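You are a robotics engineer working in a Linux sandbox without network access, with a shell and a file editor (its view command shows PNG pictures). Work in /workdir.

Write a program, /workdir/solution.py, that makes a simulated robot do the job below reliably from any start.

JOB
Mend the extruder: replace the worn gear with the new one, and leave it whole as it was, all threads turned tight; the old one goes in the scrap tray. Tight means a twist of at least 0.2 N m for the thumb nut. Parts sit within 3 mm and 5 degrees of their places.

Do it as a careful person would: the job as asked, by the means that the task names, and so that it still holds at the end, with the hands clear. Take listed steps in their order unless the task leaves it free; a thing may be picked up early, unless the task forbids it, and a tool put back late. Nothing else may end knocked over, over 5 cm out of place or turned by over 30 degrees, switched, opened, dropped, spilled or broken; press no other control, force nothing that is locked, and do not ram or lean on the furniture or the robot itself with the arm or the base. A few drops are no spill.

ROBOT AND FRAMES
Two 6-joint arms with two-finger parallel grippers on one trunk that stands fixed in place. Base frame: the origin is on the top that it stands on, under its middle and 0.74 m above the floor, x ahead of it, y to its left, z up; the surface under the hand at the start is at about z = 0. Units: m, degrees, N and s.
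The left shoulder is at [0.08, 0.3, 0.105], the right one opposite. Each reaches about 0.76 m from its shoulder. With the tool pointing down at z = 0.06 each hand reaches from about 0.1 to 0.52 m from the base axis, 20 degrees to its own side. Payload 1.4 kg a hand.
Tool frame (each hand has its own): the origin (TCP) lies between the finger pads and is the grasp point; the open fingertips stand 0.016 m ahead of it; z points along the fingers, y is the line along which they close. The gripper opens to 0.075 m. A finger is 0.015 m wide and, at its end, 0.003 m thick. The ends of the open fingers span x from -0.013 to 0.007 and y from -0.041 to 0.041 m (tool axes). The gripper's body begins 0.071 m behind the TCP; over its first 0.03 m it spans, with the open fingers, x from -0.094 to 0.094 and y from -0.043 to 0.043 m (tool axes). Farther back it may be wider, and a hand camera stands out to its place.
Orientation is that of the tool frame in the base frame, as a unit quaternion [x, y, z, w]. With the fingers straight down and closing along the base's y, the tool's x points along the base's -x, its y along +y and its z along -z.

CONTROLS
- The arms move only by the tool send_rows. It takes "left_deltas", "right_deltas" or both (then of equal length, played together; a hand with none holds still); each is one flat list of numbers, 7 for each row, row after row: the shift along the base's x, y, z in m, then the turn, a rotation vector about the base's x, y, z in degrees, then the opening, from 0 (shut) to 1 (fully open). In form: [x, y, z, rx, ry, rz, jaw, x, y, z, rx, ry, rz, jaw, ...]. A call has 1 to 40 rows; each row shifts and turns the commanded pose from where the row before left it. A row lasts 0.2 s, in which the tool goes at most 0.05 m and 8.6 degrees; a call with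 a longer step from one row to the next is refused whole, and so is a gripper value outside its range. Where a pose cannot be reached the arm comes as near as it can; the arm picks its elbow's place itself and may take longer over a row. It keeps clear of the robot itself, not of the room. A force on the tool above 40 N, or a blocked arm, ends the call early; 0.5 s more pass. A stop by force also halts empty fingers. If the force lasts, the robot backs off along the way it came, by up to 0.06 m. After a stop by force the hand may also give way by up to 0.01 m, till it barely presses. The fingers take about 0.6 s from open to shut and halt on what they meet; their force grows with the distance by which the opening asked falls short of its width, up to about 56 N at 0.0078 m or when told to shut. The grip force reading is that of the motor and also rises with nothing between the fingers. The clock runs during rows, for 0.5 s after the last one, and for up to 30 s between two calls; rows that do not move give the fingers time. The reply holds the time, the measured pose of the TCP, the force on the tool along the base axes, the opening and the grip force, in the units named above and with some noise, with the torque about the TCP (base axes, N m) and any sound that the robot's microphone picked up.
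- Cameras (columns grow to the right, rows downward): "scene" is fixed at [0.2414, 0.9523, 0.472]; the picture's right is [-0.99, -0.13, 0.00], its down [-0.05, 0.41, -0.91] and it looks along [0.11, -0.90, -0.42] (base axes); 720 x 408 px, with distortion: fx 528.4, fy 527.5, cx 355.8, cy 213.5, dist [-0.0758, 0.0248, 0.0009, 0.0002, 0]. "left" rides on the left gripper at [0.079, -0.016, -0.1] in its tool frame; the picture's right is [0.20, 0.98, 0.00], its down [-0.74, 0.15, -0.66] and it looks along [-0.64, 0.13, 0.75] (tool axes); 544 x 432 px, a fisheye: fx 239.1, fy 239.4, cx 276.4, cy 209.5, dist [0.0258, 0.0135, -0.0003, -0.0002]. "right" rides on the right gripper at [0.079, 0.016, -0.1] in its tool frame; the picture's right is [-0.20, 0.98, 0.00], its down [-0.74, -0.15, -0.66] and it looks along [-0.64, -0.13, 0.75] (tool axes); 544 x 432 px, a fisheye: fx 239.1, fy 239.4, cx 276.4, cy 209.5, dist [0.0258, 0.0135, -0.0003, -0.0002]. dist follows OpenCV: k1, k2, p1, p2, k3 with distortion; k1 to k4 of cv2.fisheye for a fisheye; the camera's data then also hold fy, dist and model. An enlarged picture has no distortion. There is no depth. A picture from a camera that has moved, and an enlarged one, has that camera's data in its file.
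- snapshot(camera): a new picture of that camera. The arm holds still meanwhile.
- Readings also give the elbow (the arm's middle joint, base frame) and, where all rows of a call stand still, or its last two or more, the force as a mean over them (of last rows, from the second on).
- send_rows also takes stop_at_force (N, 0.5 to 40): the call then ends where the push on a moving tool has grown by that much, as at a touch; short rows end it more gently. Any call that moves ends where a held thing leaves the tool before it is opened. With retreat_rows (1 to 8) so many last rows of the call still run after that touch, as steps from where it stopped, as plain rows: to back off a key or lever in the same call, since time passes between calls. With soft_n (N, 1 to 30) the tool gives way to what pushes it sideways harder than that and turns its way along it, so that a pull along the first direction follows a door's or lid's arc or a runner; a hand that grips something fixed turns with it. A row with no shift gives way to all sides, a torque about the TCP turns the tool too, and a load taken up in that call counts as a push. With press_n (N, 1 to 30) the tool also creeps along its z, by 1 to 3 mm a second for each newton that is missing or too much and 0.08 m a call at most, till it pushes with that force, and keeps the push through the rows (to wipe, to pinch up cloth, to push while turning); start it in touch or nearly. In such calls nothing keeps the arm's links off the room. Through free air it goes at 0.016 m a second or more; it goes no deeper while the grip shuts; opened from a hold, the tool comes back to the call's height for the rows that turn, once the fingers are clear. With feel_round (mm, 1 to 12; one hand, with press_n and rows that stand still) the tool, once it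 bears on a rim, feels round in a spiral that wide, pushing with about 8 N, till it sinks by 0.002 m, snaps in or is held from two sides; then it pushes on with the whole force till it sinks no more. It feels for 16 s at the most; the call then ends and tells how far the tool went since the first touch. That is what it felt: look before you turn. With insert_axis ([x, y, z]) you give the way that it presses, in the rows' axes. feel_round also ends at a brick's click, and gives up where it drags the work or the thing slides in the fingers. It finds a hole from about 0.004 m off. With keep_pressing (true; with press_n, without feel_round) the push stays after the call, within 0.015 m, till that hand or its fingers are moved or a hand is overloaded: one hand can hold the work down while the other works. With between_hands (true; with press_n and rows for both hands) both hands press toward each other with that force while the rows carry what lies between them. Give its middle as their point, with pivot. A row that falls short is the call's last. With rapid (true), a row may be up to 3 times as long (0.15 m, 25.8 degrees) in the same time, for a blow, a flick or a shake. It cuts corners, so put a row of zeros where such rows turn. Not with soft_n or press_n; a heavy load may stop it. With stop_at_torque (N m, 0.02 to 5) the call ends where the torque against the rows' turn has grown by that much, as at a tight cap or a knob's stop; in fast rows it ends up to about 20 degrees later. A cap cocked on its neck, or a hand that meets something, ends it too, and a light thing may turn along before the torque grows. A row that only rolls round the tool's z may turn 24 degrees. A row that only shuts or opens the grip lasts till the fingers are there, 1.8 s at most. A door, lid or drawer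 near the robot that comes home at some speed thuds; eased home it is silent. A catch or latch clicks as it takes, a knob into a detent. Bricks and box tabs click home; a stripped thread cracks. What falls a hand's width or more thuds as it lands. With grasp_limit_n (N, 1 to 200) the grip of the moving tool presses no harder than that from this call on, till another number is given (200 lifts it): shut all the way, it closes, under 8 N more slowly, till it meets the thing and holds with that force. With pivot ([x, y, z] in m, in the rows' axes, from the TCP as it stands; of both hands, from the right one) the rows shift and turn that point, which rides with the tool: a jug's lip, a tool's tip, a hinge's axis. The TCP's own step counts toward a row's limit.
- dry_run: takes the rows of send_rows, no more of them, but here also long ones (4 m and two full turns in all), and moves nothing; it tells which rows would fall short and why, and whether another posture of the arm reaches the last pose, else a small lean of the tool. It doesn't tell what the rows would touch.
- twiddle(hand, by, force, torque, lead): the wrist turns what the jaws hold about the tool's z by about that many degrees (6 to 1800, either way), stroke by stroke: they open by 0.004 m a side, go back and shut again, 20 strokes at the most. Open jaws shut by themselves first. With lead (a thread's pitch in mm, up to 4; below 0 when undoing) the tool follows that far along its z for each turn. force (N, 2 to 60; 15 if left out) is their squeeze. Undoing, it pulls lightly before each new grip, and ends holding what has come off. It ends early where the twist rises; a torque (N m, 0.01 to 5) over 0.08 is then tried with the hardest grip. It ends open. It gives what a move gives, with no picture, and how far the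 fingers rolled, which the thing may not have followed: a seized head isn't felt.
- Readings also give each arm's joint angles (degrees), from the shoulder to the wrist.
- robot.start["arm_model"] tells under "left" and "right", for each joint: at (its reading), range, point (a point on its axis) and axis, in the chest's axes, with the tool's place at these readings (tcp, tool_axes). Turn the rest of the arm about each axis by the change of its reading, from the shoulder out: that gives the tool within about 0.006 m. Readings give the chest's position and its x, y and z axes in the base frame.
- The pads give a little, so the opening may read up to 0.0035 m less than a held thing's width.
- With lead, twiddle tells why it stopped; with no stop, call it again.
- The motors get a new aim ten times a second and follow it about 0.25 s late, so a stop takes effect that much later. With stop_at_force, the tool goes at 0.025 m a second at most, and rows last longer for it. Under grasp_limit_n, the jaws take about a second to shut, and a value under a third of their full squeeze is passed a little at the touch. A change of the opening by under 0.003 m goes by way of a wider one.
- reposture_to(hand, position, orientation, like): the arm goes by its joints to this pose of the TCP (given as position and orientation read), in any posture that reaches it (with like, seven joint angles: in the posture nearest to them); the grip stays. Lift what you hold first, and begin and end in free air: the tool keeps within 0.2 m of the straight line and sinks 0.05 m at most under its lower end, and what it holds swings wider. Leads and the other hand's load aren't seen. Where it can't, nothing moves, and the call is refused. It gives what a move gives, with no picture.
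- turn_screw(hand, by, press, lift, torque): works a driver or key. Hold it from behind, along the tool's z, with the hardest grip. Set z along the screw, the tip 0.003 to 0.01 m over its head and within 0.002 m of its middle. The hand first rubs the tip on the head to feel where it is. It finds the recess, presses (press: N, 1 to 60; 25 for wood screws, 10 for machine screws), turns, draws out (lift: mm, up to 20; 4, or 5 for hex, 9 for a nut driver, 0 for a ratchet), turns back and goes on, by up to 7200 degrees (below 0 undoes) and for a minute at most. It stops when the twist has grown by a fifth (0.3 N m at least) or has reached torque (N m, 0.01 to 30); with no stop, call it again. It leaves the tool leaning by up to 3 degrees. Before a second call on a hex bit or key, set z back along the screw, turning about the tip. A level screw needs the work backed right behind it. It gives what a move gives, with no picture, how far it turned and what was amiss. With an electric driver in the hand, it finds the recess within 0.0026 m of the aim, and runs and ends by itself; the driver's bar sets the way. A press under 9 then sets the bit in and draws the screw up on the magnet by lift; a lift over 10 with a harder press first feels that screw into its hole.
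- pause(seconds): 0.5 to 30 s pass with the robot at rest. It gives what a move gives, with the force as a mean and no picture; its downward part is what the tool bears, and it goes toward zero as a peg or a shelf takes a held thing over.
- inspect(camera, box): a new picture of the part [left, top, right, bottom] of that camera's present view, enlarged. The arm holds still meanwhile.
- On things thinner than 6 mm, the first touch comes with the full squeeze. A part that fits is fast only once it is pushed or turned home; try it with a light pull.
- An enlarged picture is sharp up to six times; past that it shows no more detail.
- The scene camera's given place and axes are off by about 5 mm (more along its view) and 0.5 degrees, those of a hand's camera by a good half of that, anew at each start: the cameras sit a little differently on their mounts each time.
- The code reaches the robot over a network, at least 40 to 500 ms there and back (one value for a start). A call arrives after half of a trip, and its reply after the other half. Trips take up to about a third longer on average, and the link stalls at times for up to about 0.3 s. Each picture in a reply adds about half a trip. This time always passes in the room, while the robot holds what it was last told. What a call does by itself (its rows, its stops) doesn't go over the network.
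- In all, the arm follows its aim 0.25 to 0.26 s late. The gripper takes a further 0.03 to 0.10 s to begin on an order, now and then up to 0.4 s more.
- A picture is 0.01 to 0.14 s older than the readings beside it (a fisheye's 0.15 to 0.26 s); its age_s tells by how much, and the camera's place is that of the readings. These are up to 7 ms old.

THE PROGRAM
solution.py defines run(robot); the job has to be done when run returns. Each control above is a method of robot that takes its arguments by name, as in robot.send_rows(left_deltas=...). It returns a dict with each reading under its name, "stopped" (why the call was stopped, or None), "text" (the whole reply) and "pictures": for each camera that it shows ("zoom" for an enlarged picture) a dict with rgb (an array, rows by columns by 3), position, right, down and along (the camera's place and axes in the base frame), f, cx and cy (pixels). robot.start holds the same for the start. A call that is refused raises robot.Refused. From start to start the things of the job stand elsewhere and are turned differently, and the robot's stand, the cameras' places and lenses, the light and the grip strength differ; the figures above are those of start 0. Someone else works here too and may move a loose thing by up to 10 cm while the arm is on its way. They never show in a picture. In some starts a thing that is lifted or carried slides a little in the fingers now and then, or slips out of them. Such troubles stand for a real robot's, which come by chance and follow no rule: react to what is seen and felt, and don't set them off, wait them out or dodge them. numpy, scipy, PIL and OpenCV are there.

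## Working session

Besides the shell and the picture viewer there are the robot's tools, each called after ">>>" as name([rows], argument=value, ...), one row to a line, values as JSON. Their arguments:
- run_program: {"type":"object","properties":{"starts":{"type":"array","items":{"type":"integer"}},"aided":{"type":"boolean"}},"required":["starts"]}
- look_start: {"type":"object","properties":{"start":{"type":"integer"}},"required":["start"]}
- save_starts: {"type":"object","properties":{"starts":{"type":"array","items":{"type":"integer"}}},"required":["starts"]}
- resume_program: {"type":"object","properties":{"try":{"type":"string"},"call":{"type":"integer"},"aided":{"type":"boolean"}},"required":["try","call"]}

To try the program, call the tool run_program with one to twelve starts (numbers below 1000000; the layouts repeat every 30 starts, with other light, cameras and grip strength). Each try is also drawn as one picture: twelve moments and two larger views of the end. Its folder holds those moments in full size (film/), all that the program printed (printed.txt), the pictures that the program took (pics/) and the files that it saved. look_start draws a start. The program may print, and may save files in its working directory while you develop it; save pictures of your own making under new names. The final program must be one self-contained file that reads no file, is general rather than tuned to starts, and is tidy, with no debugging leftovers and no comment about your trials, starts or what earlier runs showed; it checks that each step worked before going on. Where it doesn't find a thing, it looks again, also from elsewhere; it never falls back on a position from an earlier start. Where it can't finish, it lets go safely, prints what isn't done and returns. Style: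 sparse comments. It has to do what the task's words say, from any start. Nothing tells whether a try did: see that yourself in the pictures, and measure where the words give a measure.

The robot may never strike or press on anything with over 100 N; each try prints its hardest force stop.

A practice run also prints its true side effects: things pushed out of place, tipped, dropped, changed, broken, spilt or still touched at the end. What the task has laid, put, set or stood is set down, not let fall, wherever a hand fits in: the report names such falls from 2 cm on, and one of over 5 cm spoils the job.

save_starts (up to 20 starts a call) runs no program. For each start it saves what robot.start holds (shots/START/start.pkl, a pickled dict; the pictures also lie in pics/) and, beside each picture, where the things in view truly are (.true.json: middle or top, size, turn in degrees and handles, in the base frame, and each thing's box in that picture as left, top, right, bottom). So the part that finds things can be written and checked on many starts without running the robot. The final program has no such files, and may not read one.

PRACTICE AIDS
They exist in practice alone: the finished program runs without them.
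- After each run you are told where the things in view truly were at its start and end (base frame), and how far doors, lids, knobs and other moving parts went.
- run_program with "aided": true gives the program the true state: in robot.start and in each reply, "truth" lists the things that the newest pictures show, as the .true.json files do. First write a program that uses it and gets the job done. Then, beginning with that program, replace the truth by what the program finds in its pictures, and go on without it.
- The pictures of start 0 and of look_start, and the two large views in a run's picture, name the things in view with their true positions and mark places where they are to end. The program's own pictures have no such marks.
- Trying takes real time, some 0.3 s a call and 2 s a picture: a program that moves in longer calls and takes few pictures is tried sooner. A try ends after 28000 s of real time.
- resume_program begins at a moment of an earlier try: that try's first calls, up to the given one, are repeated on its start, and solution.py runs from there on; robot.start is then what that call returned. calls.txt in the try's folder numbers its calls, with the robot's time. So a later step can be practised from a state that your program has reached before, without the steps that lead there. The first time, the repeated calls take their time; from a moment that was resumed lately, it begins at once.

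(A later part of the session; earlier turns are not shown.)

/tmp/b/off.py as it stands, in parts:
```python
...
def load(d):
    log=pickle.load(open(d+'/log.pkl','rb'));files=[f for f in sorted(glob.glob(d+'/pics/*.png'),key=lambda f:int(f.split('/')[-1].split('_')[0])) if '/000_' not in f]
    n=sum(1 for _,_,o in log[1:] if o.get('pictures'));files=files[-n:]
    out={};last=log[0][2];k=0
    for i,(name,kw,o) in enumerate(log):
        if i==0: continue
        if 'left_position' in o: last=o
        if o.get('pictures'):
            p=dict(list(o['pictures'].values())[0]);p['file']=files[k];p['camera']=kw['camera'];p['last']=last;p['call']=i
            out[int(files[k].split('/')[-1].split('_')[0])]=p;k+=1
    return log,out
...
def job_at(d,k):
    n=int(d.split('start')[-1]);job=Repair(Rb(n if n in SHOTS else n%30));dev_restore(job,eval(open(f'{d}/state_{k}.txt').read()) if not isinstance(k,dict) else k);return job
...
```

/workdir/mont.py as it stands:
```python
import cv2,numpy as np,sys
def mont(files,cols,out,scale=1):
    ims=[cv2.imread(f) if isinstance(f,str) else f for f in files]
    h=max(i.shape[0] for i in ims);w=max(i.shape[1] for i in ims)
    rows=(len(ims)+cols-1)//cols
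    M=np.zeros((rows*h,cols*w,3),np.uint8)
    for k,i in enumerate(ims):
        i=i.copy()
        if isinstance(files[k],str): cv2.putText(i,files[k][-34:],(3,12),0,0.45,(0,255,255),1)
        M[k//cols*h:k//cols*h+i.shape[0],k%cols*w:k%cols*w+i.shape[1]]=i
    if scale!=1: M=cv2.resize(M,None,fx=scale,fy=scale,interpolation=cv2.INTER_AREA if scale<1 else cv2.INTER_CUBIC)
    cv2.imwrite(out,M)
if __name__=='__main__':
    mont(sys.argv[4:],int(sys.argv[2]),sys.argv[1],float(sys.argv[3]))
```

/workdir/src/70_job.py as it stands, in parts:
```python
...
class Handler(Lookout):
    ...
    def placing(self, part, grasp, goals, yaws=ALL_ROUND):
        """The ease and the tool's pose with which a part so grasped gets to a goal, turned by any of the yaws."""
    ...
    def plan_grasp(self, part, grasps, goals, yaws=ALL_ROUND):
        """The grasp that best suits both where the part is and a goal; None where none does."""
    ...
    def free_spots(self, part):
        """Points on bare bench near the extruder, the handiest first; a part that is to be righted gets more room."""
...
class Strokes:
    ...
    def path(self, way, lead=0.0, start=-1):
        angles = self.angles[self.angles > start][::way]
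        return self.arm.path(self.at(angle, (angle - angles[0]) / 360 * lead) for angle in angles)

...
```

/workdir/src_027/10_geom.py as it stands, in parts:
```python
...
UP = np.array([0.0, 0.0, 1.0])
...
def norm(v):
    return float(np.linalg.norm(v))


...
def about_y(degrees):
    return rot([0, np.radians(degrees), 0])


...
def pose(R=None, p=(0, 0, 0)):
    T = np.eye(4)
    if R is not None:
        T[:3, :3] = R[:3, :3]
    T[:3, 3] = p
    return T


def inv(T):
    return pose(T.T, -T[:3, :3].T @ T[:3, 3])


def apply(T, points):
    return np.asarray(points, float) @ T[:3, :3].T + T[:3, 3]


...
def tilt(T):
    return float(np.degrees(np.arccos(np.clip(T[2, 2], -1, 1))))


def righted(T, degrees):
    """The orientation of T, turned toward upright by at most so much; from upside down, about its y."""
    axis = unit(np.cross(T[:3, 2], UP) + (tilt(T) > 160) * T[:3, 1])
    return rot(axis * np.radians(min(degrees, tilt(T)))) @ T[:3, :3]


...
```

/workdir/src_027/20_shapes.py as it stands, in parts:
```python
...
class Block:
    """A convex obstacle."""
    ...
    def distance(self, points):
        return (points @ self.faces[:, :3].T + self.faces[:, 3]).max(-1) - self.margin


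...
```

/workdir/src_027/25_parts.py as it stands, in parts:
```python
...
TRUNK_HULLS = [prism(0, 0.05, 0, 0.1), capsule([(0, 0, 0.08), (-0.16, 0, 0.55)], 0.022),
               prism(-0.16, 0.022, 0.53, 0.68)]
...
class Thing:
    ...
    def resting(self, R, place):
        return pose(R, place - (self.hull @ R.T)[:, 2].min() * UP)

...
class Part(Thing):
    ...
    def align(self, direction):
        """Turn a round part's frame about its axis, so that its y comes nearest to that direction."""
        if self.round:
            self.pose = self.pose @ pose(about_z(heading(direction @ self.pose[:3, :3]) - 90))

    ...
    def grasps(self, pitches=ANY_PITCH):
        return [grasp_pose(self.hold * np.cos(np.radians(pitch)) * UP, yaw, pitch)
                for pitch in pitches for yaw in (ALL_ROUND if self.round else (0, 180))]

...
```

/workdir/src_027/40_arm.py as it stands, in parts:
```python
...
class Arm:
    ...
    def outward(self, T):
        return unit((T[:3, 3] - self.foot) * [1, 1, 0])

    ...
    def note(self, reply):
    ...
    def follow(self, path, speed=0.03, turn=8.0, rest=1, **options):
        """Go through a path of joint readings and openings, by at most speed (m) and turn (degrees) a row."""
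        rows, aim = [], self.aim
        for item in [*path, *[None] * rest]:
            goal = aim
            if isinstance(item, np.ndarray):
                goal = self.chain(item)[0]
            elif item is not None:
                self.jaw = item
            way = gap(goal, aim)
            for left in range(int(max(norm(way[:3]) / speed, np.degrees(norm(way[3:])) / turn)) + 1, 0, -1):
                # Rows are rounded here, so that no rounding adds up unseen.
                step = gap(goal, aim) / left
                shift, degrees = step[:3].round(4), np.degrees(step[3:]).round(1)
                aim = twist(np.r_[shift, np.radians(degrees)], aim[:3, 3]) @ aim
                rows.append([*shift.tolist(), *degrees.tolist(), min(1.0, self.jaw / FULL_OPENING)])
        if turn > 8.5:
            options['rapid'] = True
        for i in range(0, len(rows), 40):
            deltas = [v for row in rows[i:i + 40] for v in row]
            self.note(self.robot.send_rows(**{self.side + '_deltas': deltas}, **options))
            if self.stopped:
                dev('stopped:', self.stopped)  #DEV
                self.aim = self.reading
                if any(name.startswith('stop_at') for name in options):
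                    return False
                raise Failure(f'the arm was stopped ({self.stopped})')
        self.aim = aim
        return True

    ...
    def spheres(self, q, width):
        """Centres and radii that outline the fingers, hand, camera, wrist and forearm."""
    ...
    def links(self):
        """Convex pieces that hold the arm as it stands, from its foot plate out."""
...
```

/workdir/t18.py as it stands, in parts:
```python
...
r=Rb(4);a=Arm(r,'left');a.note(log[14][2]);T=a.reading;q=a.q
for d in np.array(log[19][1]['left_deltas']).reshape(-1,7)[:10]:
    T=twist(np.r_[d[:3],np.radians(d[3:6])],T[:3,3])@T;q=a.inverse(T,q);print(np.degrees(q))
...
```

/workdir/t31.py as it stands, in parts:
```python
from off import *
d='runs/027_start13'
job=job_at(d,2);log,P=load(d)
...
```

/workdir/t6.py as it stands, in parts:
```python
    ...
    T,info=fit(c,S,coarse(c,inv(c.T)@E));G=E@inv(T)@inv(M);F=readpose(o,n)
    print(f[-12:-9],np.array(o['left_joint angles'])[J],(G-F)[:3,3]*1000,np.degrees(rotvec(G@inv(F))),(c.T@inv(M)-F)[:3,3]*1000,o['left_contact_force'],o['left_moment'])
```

```bash
cd /workdir && sed -n 530,1100p runs/027_start12/dev.txt | grep "plan.*lean\|TROUBLE\|STATE\|examine.* .* .* .*/.*/.* .*/.*/.* .*/" | cut -c1-150; cat src/25_parts.py
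```

```text
[596] examine first thumb nut 0.86 157 tone 0.92 tilt 179 [107.1, 78.0, 8.9] 0.72/113/1 0.86/157/179 0.86/157/179
[597] plan first thumb nut tilt 179>118 lean 31>52 w 0.027 [  3.   6. -13.] 2.21 1.33
[620] examine first thumb nut 0.86 159 tone 0.90 tilt 179 [110.0, 82.1, 9.3] 0.71/112/1 0.86/159/179 0.86/159/179
[621] plan first thumb nut tilt 179>118 lean 31>52 w 0.027 [  3.   6. -13.] 2.21 1.33
[644] examine first thumb nut 0.81 149 tone 0.93 tilt 179 [147.5, 100.9, 8.5] 0.68/107/1 0.81/149/179 0.80/148/179
[645] plan first thumb nut tilt 179>118 lean 44>49 w 0.027 [  5.  -8. -11.] 1.85 1.72
[667] examine first thumb nut 0.84 97 tone 0.95 tilt 90 [205.9, 128.1, 13.7] 0.25/40/3 0.84/97/90 0.82/95/90
[668] plan first thumb nut tilt 90>12 lean 33>49 w 0.027 [11.  3.  7.] 1.05 1.16
[691] examine first thumb nut 0.86 136 tone 0.98 tilt 1 [160.6, 89.0, 8.6] 0.83/132/1 0.86/136/1 0.81/129/1
[691] plan first thumb nut tilt 1>0 lean 1>0 w 0.027 [ 0.  0. 11.] 2.8 1.31
[748] STATE 7
[749] plan second thumb nut tilt 179>118 lean 30>33 w 0.027 [  6.   2. -13.] 1.99 1.93
[771] examine second thumb nut 0.85 157 tone 0.92 tilt 179 [295.7, 277.4, 10.5] 0.71/113/1 0.85/157/179 0.85/157/179
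[772] plan second thumb nut tilt 179>118 lean 30>37 w 0.027 [  6.   3. -13.] 2.2 1.62
[794] examine second thumb nut 0.87 161 tone 0.91 tilt 179 [296.8, 277.0, 10.4] 0.73/116/1 0.87/161/179 0.87/161/179
[795] plan second thumb nut tilt 179>118 lean 30>37 w 0.027 [  6.   3. -13.] 2.24 1.61
[816] examine second thumb nut 0.83 152 tone 0.91 tilt 179 [295.7, 277.5, 10.4] 0.75/117/0 0.83/152/179 0.75/117/0
[817] plan second thumb nut tilt 179>118 lean 30>37 w 0.027 [  6.   3. -13.] 2.21 1.61
[839] examine second thumb nut 0.86 158 tone 0.91 tilt 179 [288.6, 279.5, 10.1] 0.70/112/1 0.85/157/179 0.86/158/179
[840] plan second thumb nut tilt 179>118 lean 45>49 w 0.027 [  5.   8. -11.] 1.97 1.8
[861] examine second thumb nut 0.88 143 tone 0.86 tilt 91 [308.1, 288.9, 16.1] 0.27/43/2 0.88/143/91 0.88/142/91
[862] plan second thumb nut tilt 91>13 lean 46>32 w 0.027 [10.  0. 11.] 1.89 1.99
[884] examine second thumb nut 0.91 144 tone 0.94 tilt 0 [300.9, 291.0, 10.8] 0.91/143/0 0.91/144/0 0.91/143/0
[884] TROUBLE no grasp suits the second thumb nut
[890] examine second thumb nut 0.89 139 tone 0.94 tilt 0 [300.7, 291.0, 10.7] 0.87/137/0 0.89/139/0 0.87/137/0
[890] plan second thumb nut tilt 0>0 lean 0>0 w 0.027 [ 0.  0. 11.] 2.85 1.31
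# ---------------------------------------------------------------- the things on the bench

# The extruder's frame: origin on the bench under its middle, x from the gear toward the idler.
STUD_X, STUD_TOP = 0.040, 0.082
SHAFT_X, SHAFT_TOP = -0.012, 0.066
DECK_TOP, POST_TOP, COVER_TOP = 0.038, 0.061, 0.071

BODY = [Box((-50, -35, 0), (50, 35, 5), 1.7, 'dark'),
        Box((-50, -25, 30), (50, 25, 38), 2, 'orange'),
        Box((31, -20, 35), (49, 20, 61), 2, 'orange'),
        Box((-49, -20, 35), (-31, 20, 61), 2, 'orange'),
        Box((26, -20, 2), (41, 20, 33), 2, None),
        Box((-33, -21, 4), (9, 21, 31), 2, None),
        Box((50, -11, 0), (71.7, 11, 4.4), 0.5, None),
        Box((-71.7, -11, 0), (-50, 11, 4.4), 0.5, None),
        Cylinder(40, 3, 57, 82, 1.4, 'any'),
        Cylinder(-40, 3, 57, 82, 1.4, 'any'),
        Cylinder(-12, 4, 34, 66, 1, 'any'),
        Cylinder(14, 11, 44, 53, 0.8, 'any'),
        Cylinder(14, 4, 34, 58, 1, None)]
COVER = [Box((-52, -22, -5), (52, 22, 5), 0, 'blue')] + [
    hole(x, radius, 5 * side, side, 'blue')
    for x, radius in ((-40, 3.5), (-12, 4.5), (12, 4.5), (40, 3.5)) for side in (-1, 1)]
# Seen from above, the cover's lower edges are easily taken for its upper ones.
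COVER_LANDMARKS = [Box((-52, -22, -5), (52, 22, 5), 0, None), *top_face(52, 22, 5, 'blue'), *COVER[1:]]
NUT = [Cylinder(0, 13.5, -3, 8, 0.8, 'black', 0.4), Cylinder(0, 8, -8, -1, 0.8, 'black'),
       *creases(13.5, 3.4, 8, 0.6), *creases(8, 3.4, -8, 0.6)]
GEAR = [Cylinder(0, 12.5, -10.5, 10.5, 0.8, 'any', 0.5), *creases(12.5, 4.25, 10.5, 1), *creases(12.5, 4.25, -10.5, 1)]
TRAY = tub(65, 50, 30, 10, 2.4, 5, 'red')
LEAFLET = [Placed(Box((-211, 0, 4), (211, 1, 306), 0, 'paper'), pose(about_x(-30), (0, -0.0945, 0)))]

HOUSING_HULLS = [corners((-0.05, -0.035, 0), (0.05, 0.035, 0.005)),
                 corners((-0.072, -0.011, 0), (0.072, 0.011, 0.008)),
                 corners((-0.05, -0.025, 0), (0.05, 0.025, DECK_TOP)),
                 corners((0.031, -0.02, 0), (0.049, 0.02, POST_TOP)),
                 corners((-0.049, -0.02, 0), (-0.031, 0.02, POST_TOP))]
PIN_HULLS = [prism(STUD_X, 0.003, POST_TOP, STUD_TOP), prism(-STUD_X, 0.003, POST_TOP, STUD_TOP),
             prism(SHAFT_X, 0.004, DECK_TOP, SHAFT_TOP),
             prism(0.014, 0.011, DECK_TOP, 0.053), prism(0.014, 0.004, DECK_TOP, 0.058)]
EXTRUDER_VIEW = np.vstack([corners((-0.058, -0.043, 0), (0.058, 0.043, 0)),
                           corners((-0.06, -0.03, 0.06), (0.06, 0.03, 0.085))])
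TRAY_HULL = corners((-0.065, -0.05, 0), (0.065, 0.05, 0.03))
TRAY_FLOOR = 0.004
ROUND_THE_TRAY = [TRAY_HULL + (0.127 * i, 0.097 * j, 0) for i in (-1, 0, 1) for j in (-1, 0, 1) if i or j]
LEAFLET_HULL = np.array([(x, y, z) for x in (-0.211, 0.211) for y, z in ((-0.096, 0), (0.059, 0.266), (0.097, 0))])
TRUNK_HULLS = [prism(0, 0.05, 0, 0.1), capsule([(0, 0, 0.08), (-0.16, 0, 0.55)], 0.022),
               prism(-0.16, 0.022, 0.53, 0.68)]


class Looks(NamedTuple):
    """The patch of colour by which a thing is sighted, and how much colour and outline a true find shows."""
    tone: str
    radius: float
    least_colour: float
    least_edges: int
    height: float = 0.0


class Thing:
    """Something that is known by its outline and its colour."""

    def __init__(self, name, shapes, hull, looks):
        self.name, self.shapes, self.hull, self.looks = name, shapes, hull, looks
        self.round, self.base = isinstance(shapes[0], Cylinder), -hull[:, 2].min()
        self.pose, self.mounted = None, False

    def surroundings(self, T, margin):
        return apply(T, self.hull + margin * unit(self.hull))

    def region(self, searches):
        return np.vstack([self.surroundings(T, span[0] + 0.004) for guesses, span in searches for T in guesses])

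    def resting(self, R, place):
        return pose(R, place - (self.hull @ R.T)[:, 2].min() * UP)

    def span(self, mm, degrees):
        return spread(mm, degrees) * [1, 1, 1, 1, 1, not self.round]

    def stances(self, yaw):
        """Orientations to try in a search and their span: for a thing that stands, then for one that has fallen."""
        mm = 1000 * self.looks.radius
        if self.round:
            fallen = [about_z(a) @ about_y(b) for b in range(0, 181, 45) for a in range(0, 360, 45 if b % 180 else 360)]
            return ([np.eye(3)], self.span((mm, mm, 6), 3)), (fallen, self.span(mm, 24))
        level = [about_z(yaw + a) for a in range(-84, 85, 14)]
        return (level, self.span((mm, mm, 6), (2, 2, 8))), (level, self.span(mm, (30, 30, 8)))


class Part(Thing):
    """A part of the extruder. Its frame is at its middle; the pads hold it `hold` above that.

    It is free of its stud or shaft when it is `depth` above its seat. A grasp is the tool's pose in its frame.
    """

    def __init__(self, name, shapes, hull, looks, hold, x, floor, pin_top):
        super().__init__(name, shapes, hull, looks)
        self.hold, self.width = hold, np.ptp(hull[:, 1])
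        self.seat, self.depth = pose(p=(x, 0, floor + self.base)), pin_top - floor

    def rise(self, T):
        """How far the tool has to go up from T to lift the part clear."""
        return max(self.depth + 0.01, 0.062 - T[2, 3])

    def align(self, direction):
        """Turn a round part's frame about its axis, so that its y comes nearest to that direction."""
        if self.round:
            self.pose = self.pose @ pose(about_z(heading(direction @ self.pose[:3, :3]) - 90))

    def width_in(self, grasp):
        return 2 * self.base if abs(grasp[2, 1]) > 0.7 else self.width

    def grasps(self, pitches=ANY_PITCH):
        return [grasp_pose(self.hold * np.cos(np.radians(pitch)) * UP, yaw, pitch)
                for pitch in pitches for yaw in (ALL_ROUND if self.round else (0, 180))]

    def makeshift_grasps(self):
        """For tight corners: by the end faces, with the very fingertips, or off the middle."""
        by_faces = [pose(about_x(90)) @ grasp_pose(np.zeros(3), yaw, pitch)
                    for pitch in ANY_PITCH for yaw in (0, 180)]
        return [pose(p=(x, 0, 0)) @ grasp @ pose(p=-back * UP) for back in (0, 0.004)
                for x in ([0] if self.round else (0, 0.02, -0.02, 0.04, -0.04)) for grasp in self.grasps() + by_faces]


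def make_nut(name, x):
    hull = prism(0, 0.0135, -0.008, 0.008)
    return Part(name, NUT, hull, Looks('black', 0.011, 0.6, 45), 0.002, x, COVER_TOP, STUD_TOP)


def make_gear(name, tone, least_colour):
    hull = prism(0, 0.0125, -0.0105, 0.0105)
    return Part(name, GEAR, hull, Looks(tone, 0.012, least_colour, 45), 0.004, SHAFT_X, DECK_TOP, SHAFT_TOP)


def make_cover():
    hull = corners((-0.052, -0.022, -0.005), (0.052, 0.022, 0.005))
    return Part('cover', COVER, hull, Looks('blue', 0.03, 0.5, 80), 0.004, 0, POST_TOP, STUD_TOP)
```

```bash
cd /workdir && cat > t32.py <<'E'
from off import *
d='runs/027_start13'
log,P=load(d)
prev=None
for i in range(215,290):
    n,k,o=log[i]
    if n=='send_rows':
        r=np.array(k['left_deltas']).reshape(-1,7)
        p=np.array(o['left_position'])
        if prev is not None: print(i,len(r),(r[:,:3].sum(0)*1000).round(0),((p-prev)*1000).round(0),p,o['left_joint angles'],o['stopped'])
        if prev is not None and norm(r[:,:3].sum(0)-(p-prev))>0.02: print('    ',o.get('text','')[:400].replace('\n',' | '))
        prev=p
E
python3 t32.py | cut -c1-480; grep -n "ANY_PITCH =\|ALL_ROUND =" src/*; grep -n "def righted" -A8 src/*; grep -n "def grasp_pose" -A6 src/*
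```

```text
224 40 [ 292. -466.   11.] [ 291. -465.   12.] [0.38 0.09 0.16] [32.6, 27.0, 0.0, 62.4, 79.9, 89.8, 1.4] None
225 19 [-262. -219.   -7.] [-261. -218.   -9.] [ 0.12 -0.13  0.15] [81.2, 36.6, 0.0, 49.5, 80.2, 89.4, 2.3] None
234 21 [256. 148.  -4.] [-0. -1.  2.] [ 0.12 -0.13  0.15] [81.2, 36.3, 0.0, 49.6, 79.9, 89.4, 2.3] None
     t: 767.3 | left_position: [0.1224, -0.1283, 0.1512] | left_orientation: [0.632, 0.766, -0.086, 0.088] | left_contact_force: [-0.4, 3.1, -1.4] | left_moment: [-0.02, 0.0, -0.01] | left_grip_width: 0.0748 | left_finger_force: 0.0 | left_joint angles: [81.2, 36.3, 0.0, 49.6, 79.9, 89.4, 2.3] | left_elbow: [0.0868, 0.126, 0.3182] | left hand out of reach, approached as far as the arm can: row 1 (row 1: the arm would me
237 24 [-162.  -14.  -38.] [ 0. -0.  0.] [ 0.12 -0.13  0.15] [81.2, 36.4, 0.0, 49.5, 79.9, 89.4, 2.3] None
     t: 772.5 | left_position: [0.1224, -0.1284, 0.1513] | left_orientation: [0.631, 0.765, -0.086, 0.089] | left_contact_force: [0.2, 2.3, -0.8] | left_moment: [0.01, -0.03, 0.01] | left_grip_width: 0.0748 | left_finger_force: 0.0 | left_joint angles: [81.2, 36.4, 0.0, 49.5, 79.9, 89.4, 2.3] | left_elbow: [0.0868, 0.126, 0.3182] | left hand out of reach, approached as far as the arm can: row 1 (row 1: the arm would mee
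240 2 [0. 0. 0.] [ 0.  1. -1.] [ 0.12 -0.13  0.15] [81.2, 36.2, 0.0, 50.0, 79.7, 89.4, 2.2] None
241 28 [  3.   4. -13.] [0. 0. 0.] [ 0.12 -0.13  0.15] [81.2, 36.2, 0.0, 50.0, 79.7, 89.4, 2.2] None
243 23 [ 65. 101. -59.] [0. 0. 0.] [ 0.12 -0.13  0.15] [81.2, 36.2, 0.0, 50.0, 79.7, 89.4, 2.2] None
     t: 790.0 | left_position: [0.1226, -0.1278, 0.1506] | left_orientation: [0.632, 0.765, -0.086, 0.088] | left_contact_force: [-0.2, -1.9, 1.7] | left_moment: [-0.01, -0.03, -0.04] | left_grip_width: 0.0407 | left_finger_force: 0.0 | left_joint angles: [81.2, 36.2, 0.0, 50.0, 79.7, 89.4, 2.2] | left_elbow: [0.0868, 0.126, 0.3182] | left hand out of reach, approached as far as the arm can: row 1 (row 1: the arm would 
244 36 [ -0.  -0. -20.] [0. 0. 0.] [ 0.12 -0.13  0.15] [81.2, 36.2, 0.0, 50.0, 79.7, 89.4, 2.2] None
     t: 791.0 | left_position: [0.1226, -0.1277, 0.1506] | left_orientation: [0.632, 0.765, -0.086, 0.088] | left_contact_force: [-0.4, -1.8, 1.2] | left_moment: [0.0, 0.01, 0.01] | left_grip_width: 0.0407 | left_finger_force: 0.0 | left_joint angles: [81.2, 36.2, 0.0, 50.0, 79.7, 89.4, 2.2] | left_elbow: [0.0868, 0.126, 0.3182] | left hand out of reach, approached as far as the arm can: row 1 (row 1: the arm would meet
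245 2 [0. 0. 0.] [ 0. -0.  1.] [ 0.12 -0.13  0.15] [81.2, 36.2, 0.0, 49.7, 79.9, 89.4, 2.1] None
246 2 [0. 0. 0.] [ 0. -0. -1.] [ 0.12 -0.13  0.15] [81.2, 36.2, 0.0, 49.9, 79.7, 89.4, 2.1] None
255 19 [-6. -5. 91.] [ 0. -0.  0.] [ 0.12 -0.13  0.15] [81.2, 36.2, 0.0, 49.8, 79.7, 89.4, 2.1] None
     t: 821.9 | left_position: [0.1228, -0.1283, 0.1508] | left_orientation: [0.632, 0.765, -0.087, 0.089] | left_contact_force: [-0.9, 0.2, -0.1] | left_moment: [-0.01, -0.01, -0.01] | left_grip_width: 0.0745 | left_finger_force: 0.1 | left_joint angles: [81.2, 36.2, 0.0, 49.8, 79.7, 89.4, 2.1] | left_elbow: [0.0868, 0.126, 0.3182] | left hand out of reach, approached as far as the arm can: row 1 (row 1: the arm would 
264 21 [ 3. -0.  3.] [0. 0. 0.] [ 0.12 -0.13  0.15] [81.2, 36.2, 0.0, 49.8, 79.7, 89.4, 2.1] None
268 30 [  5.  -3. -43.] [0. 0. 0.] [ 0.12 -0.13  0.15] [81.2, 36.2, 0.0, 49.8, 79.7, 89.4, 2.1] None
     t: 874.1 | left_position: [0.1229, -0.1283, 0.1508] | left_orientation: [0.632, 0.765, -0.086, 0.088] | left_contact_force: [0.0, 0.3, 0.1] | left_moment: [0.0, 0.01, -0.01] | left_grip_width: 0.0745 | left_finger_force: 0.1 | left_joint angles: [81.2, 36.2, 0.0, 49.8, 79.7, 89.4, 2.1] | left_elbow: [0.0868, 0.126, 0.3182] | left hand out of reach, approached as far as the arm can: row 1 (row 1: the arm would meet 
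271 2 [0. 0. 0.] [-0.  0.  0.] [ 0.12 -0.13  0.15] [81.2, 36.2, 0.0, 49.8, 79.7, 89.4, 2.2] None
272 27 [ -1.   8. -11.] [0. 0. 0.] [ 0.12 -0.13  0.15] [81.2, 36.2, 0.0, 49.8, 79.7, 89.4, 2.2] None
274 23 [ 66.  99. -59.] [0. 0. 0.] [ 0.12 -0.13  0.15] [81.2, 36.2, 0.0, 49.8, 79.7, 89.4, 2.2] None
     t: 896.1 | left_position: [0.1228, -0.1283, 0.1508] | left_orientation: [0.631, 0.766, -0.086, 0.088] | left_contact_force: [0.4, -0.9, 0.0] | left_moment: [0.02, 0.03, 0.01] | left_grip_width: 0.0405 | left_finger_force: 0.0 | left_joint angles: [81.2, 36.2, 0.0, 49.8, 79.7, 89.4, 2.2] | left_elbow: [0.0868, 0.126, 0.3182] | left hand out of reach, approached as far as the arm can: row 1 (row 1: the arm would meet
275 37 [ -0.  -0. -20.] [0. 0. 0.] [ 0.12 -0.13  0.15] [81.2, 36.2, 0.0, 49.8, 79.7, 89.4, 2.2] None
     t: 897.1 | left_position: [0.1228, -0.1283, 0.1508] | left_orientation: [0.631, 0.766, -0.086, 0.088] | left_contact_force: [0.3, 1.0, 0.4] | left_moment: [0.03, 0.0, 0.0] | left_grip_width: 0.0405 | left_finger_force: 0.0 | left_joint angles: [81.2, 36.2, 0.0, 49.8, 79.7, 89.4, 2.2] | left_elbow: [0.0868, 0.126, 0.3182] | left hand out of reach, approached as far as the arm can: row 1 (row 1: the arm would meet th
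276 2 [0. 0. 0.] [-0.  0.  0.] [ 0.12 -0.13  0.15] [81.2, 36.2, 0.0, 49.8, 79.7, 89.4, 2.2] None
277 2 [0. 0. 0.] [ 1.  0. -0.] [ 0.12 -0.13  0.15] [81.1, 36.2, 0.0, 49.8, 79.7, 89.3, 2.1] None
286 19 [-6. -5. 91.] [ 0. -0.  0.] [ 0.12 -0.13  0.15] [81.1, 36.3, 0.0, 49.8, 79.7, 89.3, 2.1] None
     t: 938.8 | left_position: [0.1232, -0.1283, 0.1507] | left_orientation: [0.631, 0.766, -0.086, 0.088] | left_contact_force: [0.3, 0.9, 0.2] | left_moment: [0.01, 0.0, 0.0] | left_grip_width: 0.075 | left_finger_force: 0.1 | left_joint angles: [81.1, 36.3, 0.0, 49.8, 79.7, 89.3, 2.1] | left_elbow: [0.0868, 0.126, 0.3182] | left hand out of reach, approached as far as the arm can: row 1 (row 1: the arm would meet the
src/10_geom.py:17:ALL_ROUND = range(0, 360, 15)
src/10_geom.py:18:ANY_PITCH = sorted([8, -38, *range(-180, 180, 15)], key=abs)
src/10_geom.py:98:def righted(T, degrees):
src/10_geom.py-99-    """The orientation of T, turned toward upright by at most so much; from upside down, about its y."""
src/10_geom.py-100-    axis = unit(np.cross(T[:3, 2], UP) + (tilt(T) > 160) * T[:3, 1])
src/10_geom.py-101-    return rot(axis * np.radians(min(degrees, tilt(T)))) @ T[:3, :3]
src/10_geom.py-102-
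src/10_geom.py-103-
src/10_geom.py-104-def grasp_pose(point, yaw, pitch):
src/10_geom.py-105-    """The tool with its pads at the point, facing along yaw and leaning that way by pitch."""
src/10_geom.py-106-    R = about_z(yaw) @ about_y(-pitch) @ DOWN
src/10_geom.py:104:def grasp_pose(point, yaw, pitch):
src/10_geom.py-105-    """The tool with its pads at the point, facing along yaw and leaning that way by pitch."""
src/10_geom.py-106-    R = about_z(yaw) @ about_y(-pitch) @ DOWN
src/10_geom.py-107-    return pose(R, point - (0.009 + 0.0045 * abs(np.sin(np.radians(2 * pitch)))) * R[:, 2])
src/10_geom.py-108-
src/10_geom.py-109-
src/10_geom.py-110-def corners(lo, hi):
```

```bash
cd /workdir && cat > t33.py <<'E'
from off import *
import re
for d in sorted(glob.glob('runs/0[12]*_start*')):
    if not os.path.exists(d+'/log.pkl'): continue
    try: log=pickle.load(open(d+'/log.pkl','rb'))
    except Exception as e: continue
    hits=[(i,o) for i,(n,k,o) in enumerate(log) if 'out of reach' in (o.get('text') or '') or 'would meet' in (o.get('text') or '')]
    if hits:
        i,o=hits[0]
        side='left' if 'left_deltas' in log[i][1] else 'right'
        print(d,len(hits),i,o[side+'_position'],o[side+'_joint angles'],[l for l in o['text'].split('\n') if 'reach' in l or 'meet' in l][0][:330])
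E
python3 t33.py; sed -n 1,30p src/10_geom.py
```

```text
runs/011_start17 1 347 [0.2524, 0.0371, 0.0927] [50.8, 19.2, 0.0, 89.2, 70.0, 90.5, 25.4] left hand out of reach, approached as far as the arm can: row 1 (row 1: the arm can't take that pose from this posture; short by 0.0 m and 4.0 degrees)
runs/015_start17 1 348 [0.3129, 0.0959, 0.0916] [31.1, 9.1, 0.0, 102.4, 67.9, 89.6, 100.0] left hand out of reach, approached as far as the arm can: row 1 (row 1: the arm can't take that pose from this posture; short by 0.0 m and 3.0 degrees)
runs/015_start21 1 355 [0.1858, 0.0355, 0.0965] [76.2, 17.9, 0.0, 90.2, 71.8, 89.5, -93.7] right hand out of reach, approached as far as the arm can: row 1 (row 1: the arm can't take that pose from this posture; short by 0.0 m and 3.0 degrees)
runs/015_start9 1 380 [0.3965, -0.1835, 0.0891] [25.8, 16.8, 0.0, 93.3, 71.0, 89.7, -104.9] right hand out of reach, approached as far as the arm can: row 1 (row 1: the arm can't take that pose from this posture; short by 0.0 m and 3.0 degrees)
runs/016_start29 1 438 [0.3979, -0.1855, 0.0895] [25.6, 18.6, 0.0, 90.9, 72.4, 89.9, -99.6] right hand out of reach, approached as far as the arm can: row 1 (row 1: the arm can't take that pose from this posture; short by 0.0 m and 3.0 degrees)
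runs/017_start14 2 306 [0.3616, 0.1473, 0.09] [19.6, 14.0, 0.0, 96.7, 70.5, 90.3, 97.9] left hand out of reach, approached as far as the arm can: row 1 (row 1: the arm can't take that pose from this posture; short by 0.0 m and 3.0 degrees)
runs/022_start13 8 208 [0.2437, 0.1858, 0.0588] [27.4, -54.2, 0.0, 161.5, 22.7, 89.9, 22.3] left hand out of reach, approached as far as the arm can: row 2 (row 2: the arm would meet the robot's body; short by 0.005 m and 0.0 degrees)
runs/022_start21 1 344 [0.2447, -0.0225, 0.0948] [63.4, 12.8, 0.0, 97.0, 70.6, 88.9, -93.7] right hand out of reach, approached as far as the arm can: row 1 (row 1: the arm can't take that pose from this posture; short by 0.0 m and 3.0 degrees)
runs/023_start0 23 284 [0.1344, 0.2645, 0.1313] [27.4, -38.0, 0.0, 127.6, 84.8, 88.6, -8.6] left hand out of reach, approached as far as the arm can: row 16 (row 16: the arm would meet the robot's body; short by 0.006 m and 3.0 degrees)
runs/023_start13 1 586 [0.3956, -0.0492, 0.0278] [54.9, 47.8, 0.0, 61.8, 68.2, 130.1, 94.2] left hand out of reach, approached as far as the arm can: row 5 (row 5: the arm would meet the other arm; short by 0.006 m and 0.0 degrees)
runs/023_start14 1 371 [0.3616, 0.1474, 0.0888] [19.5, 14.4, 0.0, 96.5, 70.6, 90.1, 97.6] left hand out of reach, approached as far as the arm can: row 1 (row 1: the arm can't take that pose from this posture; short by 0.0 m and 3.0 degrees)
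runs/024_start0 2 52 [0.1402, 0.2678, 0.0881] [1.4, -6.4, 0.0, 130.3, 82.9, 81.7, 8.2] left hand out of reach, approached as far as the arm can: row 4 (row 4: the arm would meet the robot's body; short by 0.005 m and 3.0 degrees)
runs/027_start13 56 234 [0.1224, -0.1283, 0.1512] [81.2, 36.3, 0.0, 49.6, 79.9, 89.4, 2.3] left hand out of reach, approached as far as the arm can: row 1 (row 1: the arm would meet the other arm; short by 0.011 m and 2.0 degrees)
runs/027_start51 1 537 [0.1885, 0.0346, 0.0987] [75.6, 18.5, 0.0, 88.8, 72.5, 89.0, -89.7] right hand out of reach, approached as far as the arm can: row 1 (row 1: the arm can't take that pose from this posture; short by 0.0 m and 3.0 degrees)
"""Swap the extruder's worn gear for the new one, guided by a hand camera."""
import contextlib
import itertools
from typing import NamedTuple

import cv2
import numpy as np
from scipy.ndimage import gaussian_filter1d
from scipy.spatial import ConvexHull
from scipy.spatial.transform import Rotation

UP = np.array([0.0, 0.0, 1.0])
DOWN = np.diag([-1.0, 1.0, -1.0])
HALF_TURN = np.diag([-1.0, -1.0, 1.0, 1.0])
FULL_OPENING = 0.075
PLAY = 0.014
ALL_ROUND = range(0, 360, 15)
ANY_PITCH = sorted([8, -38, *range(-180, 180, 15)], key=abs)


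class Failure(Exception):
    """A step that could not be done."""


# ---------------------------------------------------------------- geometry

def unit(v):
    v = np.asarray(v, float)
    return v / (np.linalg.norm(v, axis=-1, keepdims=True) + 1e-12)
```

```bash
cd /workdir && cat > t34.py <<'E'
from off import *
def other_room(job,o):
    for a in job.arms:a.note(o)
    arm=job.arm;other=[a for a in job.arms if a is not arm][0]
    c,r=arm.spheres(arm.q,arm.width)
    if not hasattr(job,'ob'): job.ob=[Block(h) for h in other.links()]
    return min((b.distance(c)-r).min() for b in job.ob), min((Block(h).distance(c)-r).min() for h in TRUNK_HULLS)
for d,i in(('runs/023_start13',586),('runs/027_start13',234),('runs/027_start13',241)):
    job=job_at(d,0);log=pickle.load(open(d+'/log.pkl','rb'))
    print(d,other_room(job,log[i][2]))
for d in sorted(glob.glob('runs/019_start*')+glob.glob('runs/020_start*')+glob.glob('runs/017_start*')):
    try:
        job=job_at(d,0);log=pickle.load(open(d+'/log.pkl','rb'))
    except Exception as e: print(d,'none');continue
    R=np.array([other_room(job,o) for n,k,o in log if n=='send_rows'][::2])
    print(d,R.min(0).round(3))
E
python3 t34.py
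```

```text
runs/023_start13 (np.float64(0.023891321904484578), np.float64(0.13431163751769837))
runs/027_start13 (np.float64(0.015083596027604694), np.float64(0.08677216849011926))
runs/027_start13 (np.float64(0.015223077687184047), np.float64(0.09051888101351763))
runs/017_start10 [0.12 0.13]
runs/017_start11 [0.18 0.12]
runs/017_start13 [0.03 0.06]
runs/017_start14 [0.19 0.16]
runs/017_start15 [0.1  0.12]
runs/017_start16 [0.13 0.12]
runs/017_start2 [0.11 0.03]
runs/017_start23 [0.12 0.11]
runs/017_start3 [0.09 0.13]
runs/017_start6 [0.03 0.03]
runs/017_start7 [0.06 0.04]
runs/017_start8 [0.18 0.13]
runs/019_start102 none
runs/019_start107 none
runs/019_start108 none
runs/019_start110 none
runs/019_start112 none
runs/019_start116 none
runs/019_start119 none
runs/019_start120 none
runs/019_start121 none
runs/019_start124 none
runs/019_start125 none
runs/019_start129 none
runs/020_start302 none
runs/020_start333 none
runs/020_start366 none
runs/020_start397 none
runs/020_start428 none
runs/020_start460 none
runs/020_start491 none
runs/020_start523 none
runs/020_start554 none
runs/020_start585 none
runs/020_start616 none
runs/020_start649 none
```

```bash
cd /workdir && grep -l "plan_grasp\|parking_grasp" t*.py; echo; cat t28b.py | head -70; cat dev_head.py | grep -n "def dev_restore" -A16
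```

```text
t20.py
t22.py
t26.py
t27.py
t29.py

exec(open('off.py').read())
import re,multiprocessing as mp
dev=lambda *a:None
dev_draw=lambda *a:None
def mk(mode):
    def f(points, tangents, u, v, fillet, eye, sharp=False):
        out = unit(np.cross(tangents, points - eye))
        out *= np.sign((out * (u + v)).sum(1))[:, None]
        a, b = ((unit(eye - points) * face).sum(1) for face in (u, v))
        lo,hi=np.minimum(a,b),np.maximum(a,b);keep=a*b<0
        if sharp:
            keep=[keep|(lo>.12),keep|(lo>0),(hi>.25)&((lo<.02)|(lo>.25)),hi>.25,hi>.4,hi>2][mode]
        return points + fillet * out, tangents, out, keep
    return f
def one(d):
    global rounded_edges
    out=[]
    if not os.path.exists(d+'/state_6.txt'): return out
    log,P=load(d);P={p['call']:p for p in P.values()};txt=open(d+'/dev.txt').read()
    ref=eval(open(d+'/state_3.txt').read())['arm']['errors']
    for k in (6,7):
        if f'STATE {k}' not in txt: continue
        seg=txt.split(f'STATE {k}')[1].split('STATE')[0]
        calls=[int(c) for c in re.findall(r'\[(\d+)\] look .*\n.*learn.*\n.*held',seg)][:2]
        for c in calls:
            job=job_at(d,k);job.arm.errors=np.array(ref);eye=eye_of(job,P[c]);arm=job.arm
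            job.held=job.nuts[k-6];job.in_hand=inv(grasp_pose(0.002*UP,0,180-tilt(arm.tool)))
            pic=eye(apply(job.extruder,EXTRUDER_VIEW));row=[]
            for m in range(1):
                pass
                fit=match(pic,job.assembly(),[job.extruder],spread(3,.7),job.scenery(extruder=False),2)
                T=job.extruder@inv(fit.pose)@arm.tool
                row.append([*(gap(T,arm.tool)[:3]*1000),fit.quality,fit.count])
            out.append((d,c,np.array(row)))
    return out
if __name__=='__main__':
    ds=[d for r in ('015','016','017','021','022','023') for d in sorted(glob.glob(f'runs/{r}_*'))]
    R=sum(mp.Pool().map(one,ds),[]);pickle.dump(R,open('t28b.pkl','wb'))
    A=np.array([r[2] for r in R]);print(len(R))
    for m in range(1):
        z=A[:,m,2];l=np.hypot(A[:,m,0],A[:,m,1])
        print(m,'z pct',np.percentile(z,[0,2,10,50,90,98,100]),'lat',np.percentile(l,[50,90,98,100]),'q',np.percentile(A[:,m,3],[0,5,50]),'n',A[:,m,4].min())
37:def dev_restore(job, d):
38-    A = lambda x: None if x is None else np.array(x)
39-    job.arm = a = job.arms[d['side'] == 'right']
40-    for k, v in d['arm'].items(): setattr(a, k, A(v))
41-    a.jaw = d['jaw']
42-    for k, v in d['job'].items(): setattr(job, k, A(v))
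43-    job.held = None if d['held'] is None else job.things[d['held']]
44-    for p, (T, m, s) in zip(job.things, d['parts']): p.pose, p.mounted, p.seat = A(T), m, A(s)
```

```bash
cd /workdir && cat t20.py; echo -----; cat t29.py; nproc
```

```text
exec(open('off.py').read())
dev=lambda *a:0
rng=np.random.default_rng(int(sys.argv[1]));import collections
C=collections.Counter()
runs=[d for d in sorted(glob.glob('runs/015_*')) if os.path.exists(d+'/state_7.txt')]
for trial in range(int(sys.argv[2])):
    d=runs[rng.integers(len(runs))];k=int(rng.choice([4,5,6,7]));job=job_at(d,k)
    part={4:job.new,5:job.cover,6:job.nuts[0],7:job.nuts[1]}[k]
    blocks=job.obstacles(part)
    t0=int(rng.choice({4:[0,90,90],5:[0],6:[0,90,180],7:[0,90,180]}[k]))
    pts=np.vstack([part.hull,*[(part.hull+np.roll(part.hull,j,0))/2 for j in range(1,8)],*[(3*part.hull+np.roll(part.hull,j,0))/4 for j in range(1,8)]])
    while 1:
        off=rng.uniform(-1,1,2)*([.11,.07] if part.round else [.15,.1])
        z=.0051 if abs(off[0])<.05 and abs(off[1])<.035 else 0
        part.pose=part.resting(about_z(rng.uniform(0,360))@about_y(t0+rng.normal()*.5),apply(job.extruder,[*off,z]))
        if min(b.distance(apply(part.pose,pts)).min() for b in blocks)>0: break
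    p0=part.pose;seat=[job.extruder@part.seat];t=time.time();hist=[]
    pitches=[Strokes(job,part).pitch] if k>5 else (0,8,15,25,-15)
    try:
        for n in range(5):
            if part not in job.nuts and part.pose[:3, 2] @ (UP - 0.3 * job.arm.outward(part.pose)) < 0: part.pose=part.pose@pose(DOWN)
            if job.plan_grasp(part,part.grasps(pitches),seat,ALL_ROUND if part.round else [0,180]) is not None: res=n;break
            spots=job.free_spots(part);g=job.parking_grasp(part,spots)
            for R in [righted(part.pose,a) for a in TURNS_TO_RIGHT]:
                T=job.placing(part,g,[part.resting(R,s) for s in spots])[1]
                if T is not None: break
            P=T@inv(g);a=tilt(P);to=0 if a<(45 if k<6 else 40) else 90 if a<112 else 180
            part.pose=part.resting(righted(P,a-to),P[:3,3]*[1,1,0]);hist.append(round(a))
        else: res='loop'
    except Failure as e: res='none'
    C[(part.name.split()[-1],t0,res)]+=1
    if isinstance(res,str) or res>3: print(d[9:],part.name,t0,(off*1000).round(),round(heading((inv(job.extruder)@p0)[:,0 if t0!=90 else 2])),res,hist,f'{time.time()-t:.0f}s',flush=True)
print(sorted(C.items(),key=str))
-----
exec(open('off.py').read())
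dev=lambda *a: None if a[-1] is False else print(*a)
def case(k):
    if k==0:
        job=job_at('runs/023_start22',0);part=job.nuts[0];part.mounted=False;part.pose=pose(DOWN,(.2113,-.0852,.008))
        job.tray.pose=pose(about_z(-2.3)@job.tray.pose[:3,:3],(.1648,-.007,0))
    else:
        job=job_at('runs/023_start0',4);part=job.new;part.pose=pose(None,(.1234,.257,.0105))
    return job,part
for k in (0,1):
  for PLAY in (.014,.008):
    job,part=case(k);job.arm.robot.snapshot=lambda camera:{'pictures':{camera:job.arm.robot.start['pictures'][camera]}}
    print(k,PLAY,'local',apply(inv(job.extruder),part.pose[:3,3])*1000,apply(inv(job.tray.pose),part.pose[:3,3])*1000,job.arm.foot)
    print(job.parking_grasp(part,job.free_spots(part)) is not None)
    try: job.plan_shove(part)
    except Failure as e: print(e)
2
```

```bash
cd /workdir && cat > t35.py <<'E'
exec(open('off.py').read())
dev=lambda *a:0
seen={}
for d in sorted(glob.glob('runs/0[12]*_start*'),reverse=True):
    n=int(d.split('start')[-1])%30
    if os.path.exists(d+'/state_7.txt') and n not in seen and int(d[5:8])>=15: seen[n]=d
print(sorted(seen))
for n,d in sorted(seen.items())[::2]:
    job=job_at(d,6);part=job.nuts[0];job.arm.robot.snapshot=lambda camera:{'pictures':{camera:job.arm.robot.start['pictures'][camera]}}
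    part.pose=part.resting(about_y(179),part.pose[:3,3]*[1,1,0]);spots=job.free_spots(part)
    part.align(np.cross(UP, job.arm.outward(part.pose) - 3 * part.pose[:3, 2]))
    row=[]
    for turn in (82,78,75,72,69,66):
        goals=[part.resting(righted(part.pose, turn), spot) for spot in spots]
        g=job.plan_grasp(part,part.grasps(),goals)
        if g is None: row.append('-');continue
        e,T=job.placing(part,g,goals)
        row.append(f'{turn}:{180-tilt(part.pose@g):.0f}>{180-tilt(T):.0f} over{1000*apply(T@inv(g),part.hull)[:,2].min():.1f}')
    print(n,round(norm(part.pose[:3,3]-job.arm.foot),2),row,flush=True)
E
time python3 t35.py
```

```text
[0, 1, 2, 3, 4, 5, 6, 7, 8, 9, 10, 11, 12, 13, 14, 15, 16, 17, 18, 19, 20, 21, 23, 24, 25, 26, 27, 28, 29]
0 0.27 ['-', '-', '75:46>49 over4.8', '72:46>47 over4.0', '69:31>39 over-0.0', '66:31>36 over-0.0']
2 0.24 ['-', '-', '75:45>47 over4.1', '72:45>45 over3.4', '69:45>42 over2.6', '66:45>40 over1.8']
4 0.24 ['-', '-', '-', '-', '-', '66:45>52 over3.9']
6 0.22 ['-', '-', '75:46>48 over4.6', '72:46>46 over3.8', '69:45>53 over4.7', '66:45>51 over3.8']
8 0.3 ['-', '-', '-', '-', '-', '66:31>47 over3.6']
10 0.28 ['-', '-', '75:46>47 over4.3', '72:31>41 over0.0', '69:31>38 over-0.0', '66:31>35 over-0.0']
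12 0.23 ['-', '-', '75:45>47 over4.1', '72:45>45 over3.4', '69:45>53 over4.7', '66:45>51 over3.9']
14 0.28 ['-', '78:46>41 over1.5', '75:46>47 over4.3', '72:46>45 over3.5', '69:31>38 over0.0', '66:31>35 over0.0']
16 0.35 ['-', '-', '-', '-', '-', '-']
18 0.24 ['-', '-', '75:46>48 over4.3', '72:46>45 over3.5', '69:46>43 over2.7', '66:46>52 over3.9']
Still running in the background as job /tmp/bash_jobs.1000/1f0c14db7241 (pid 8860).
```

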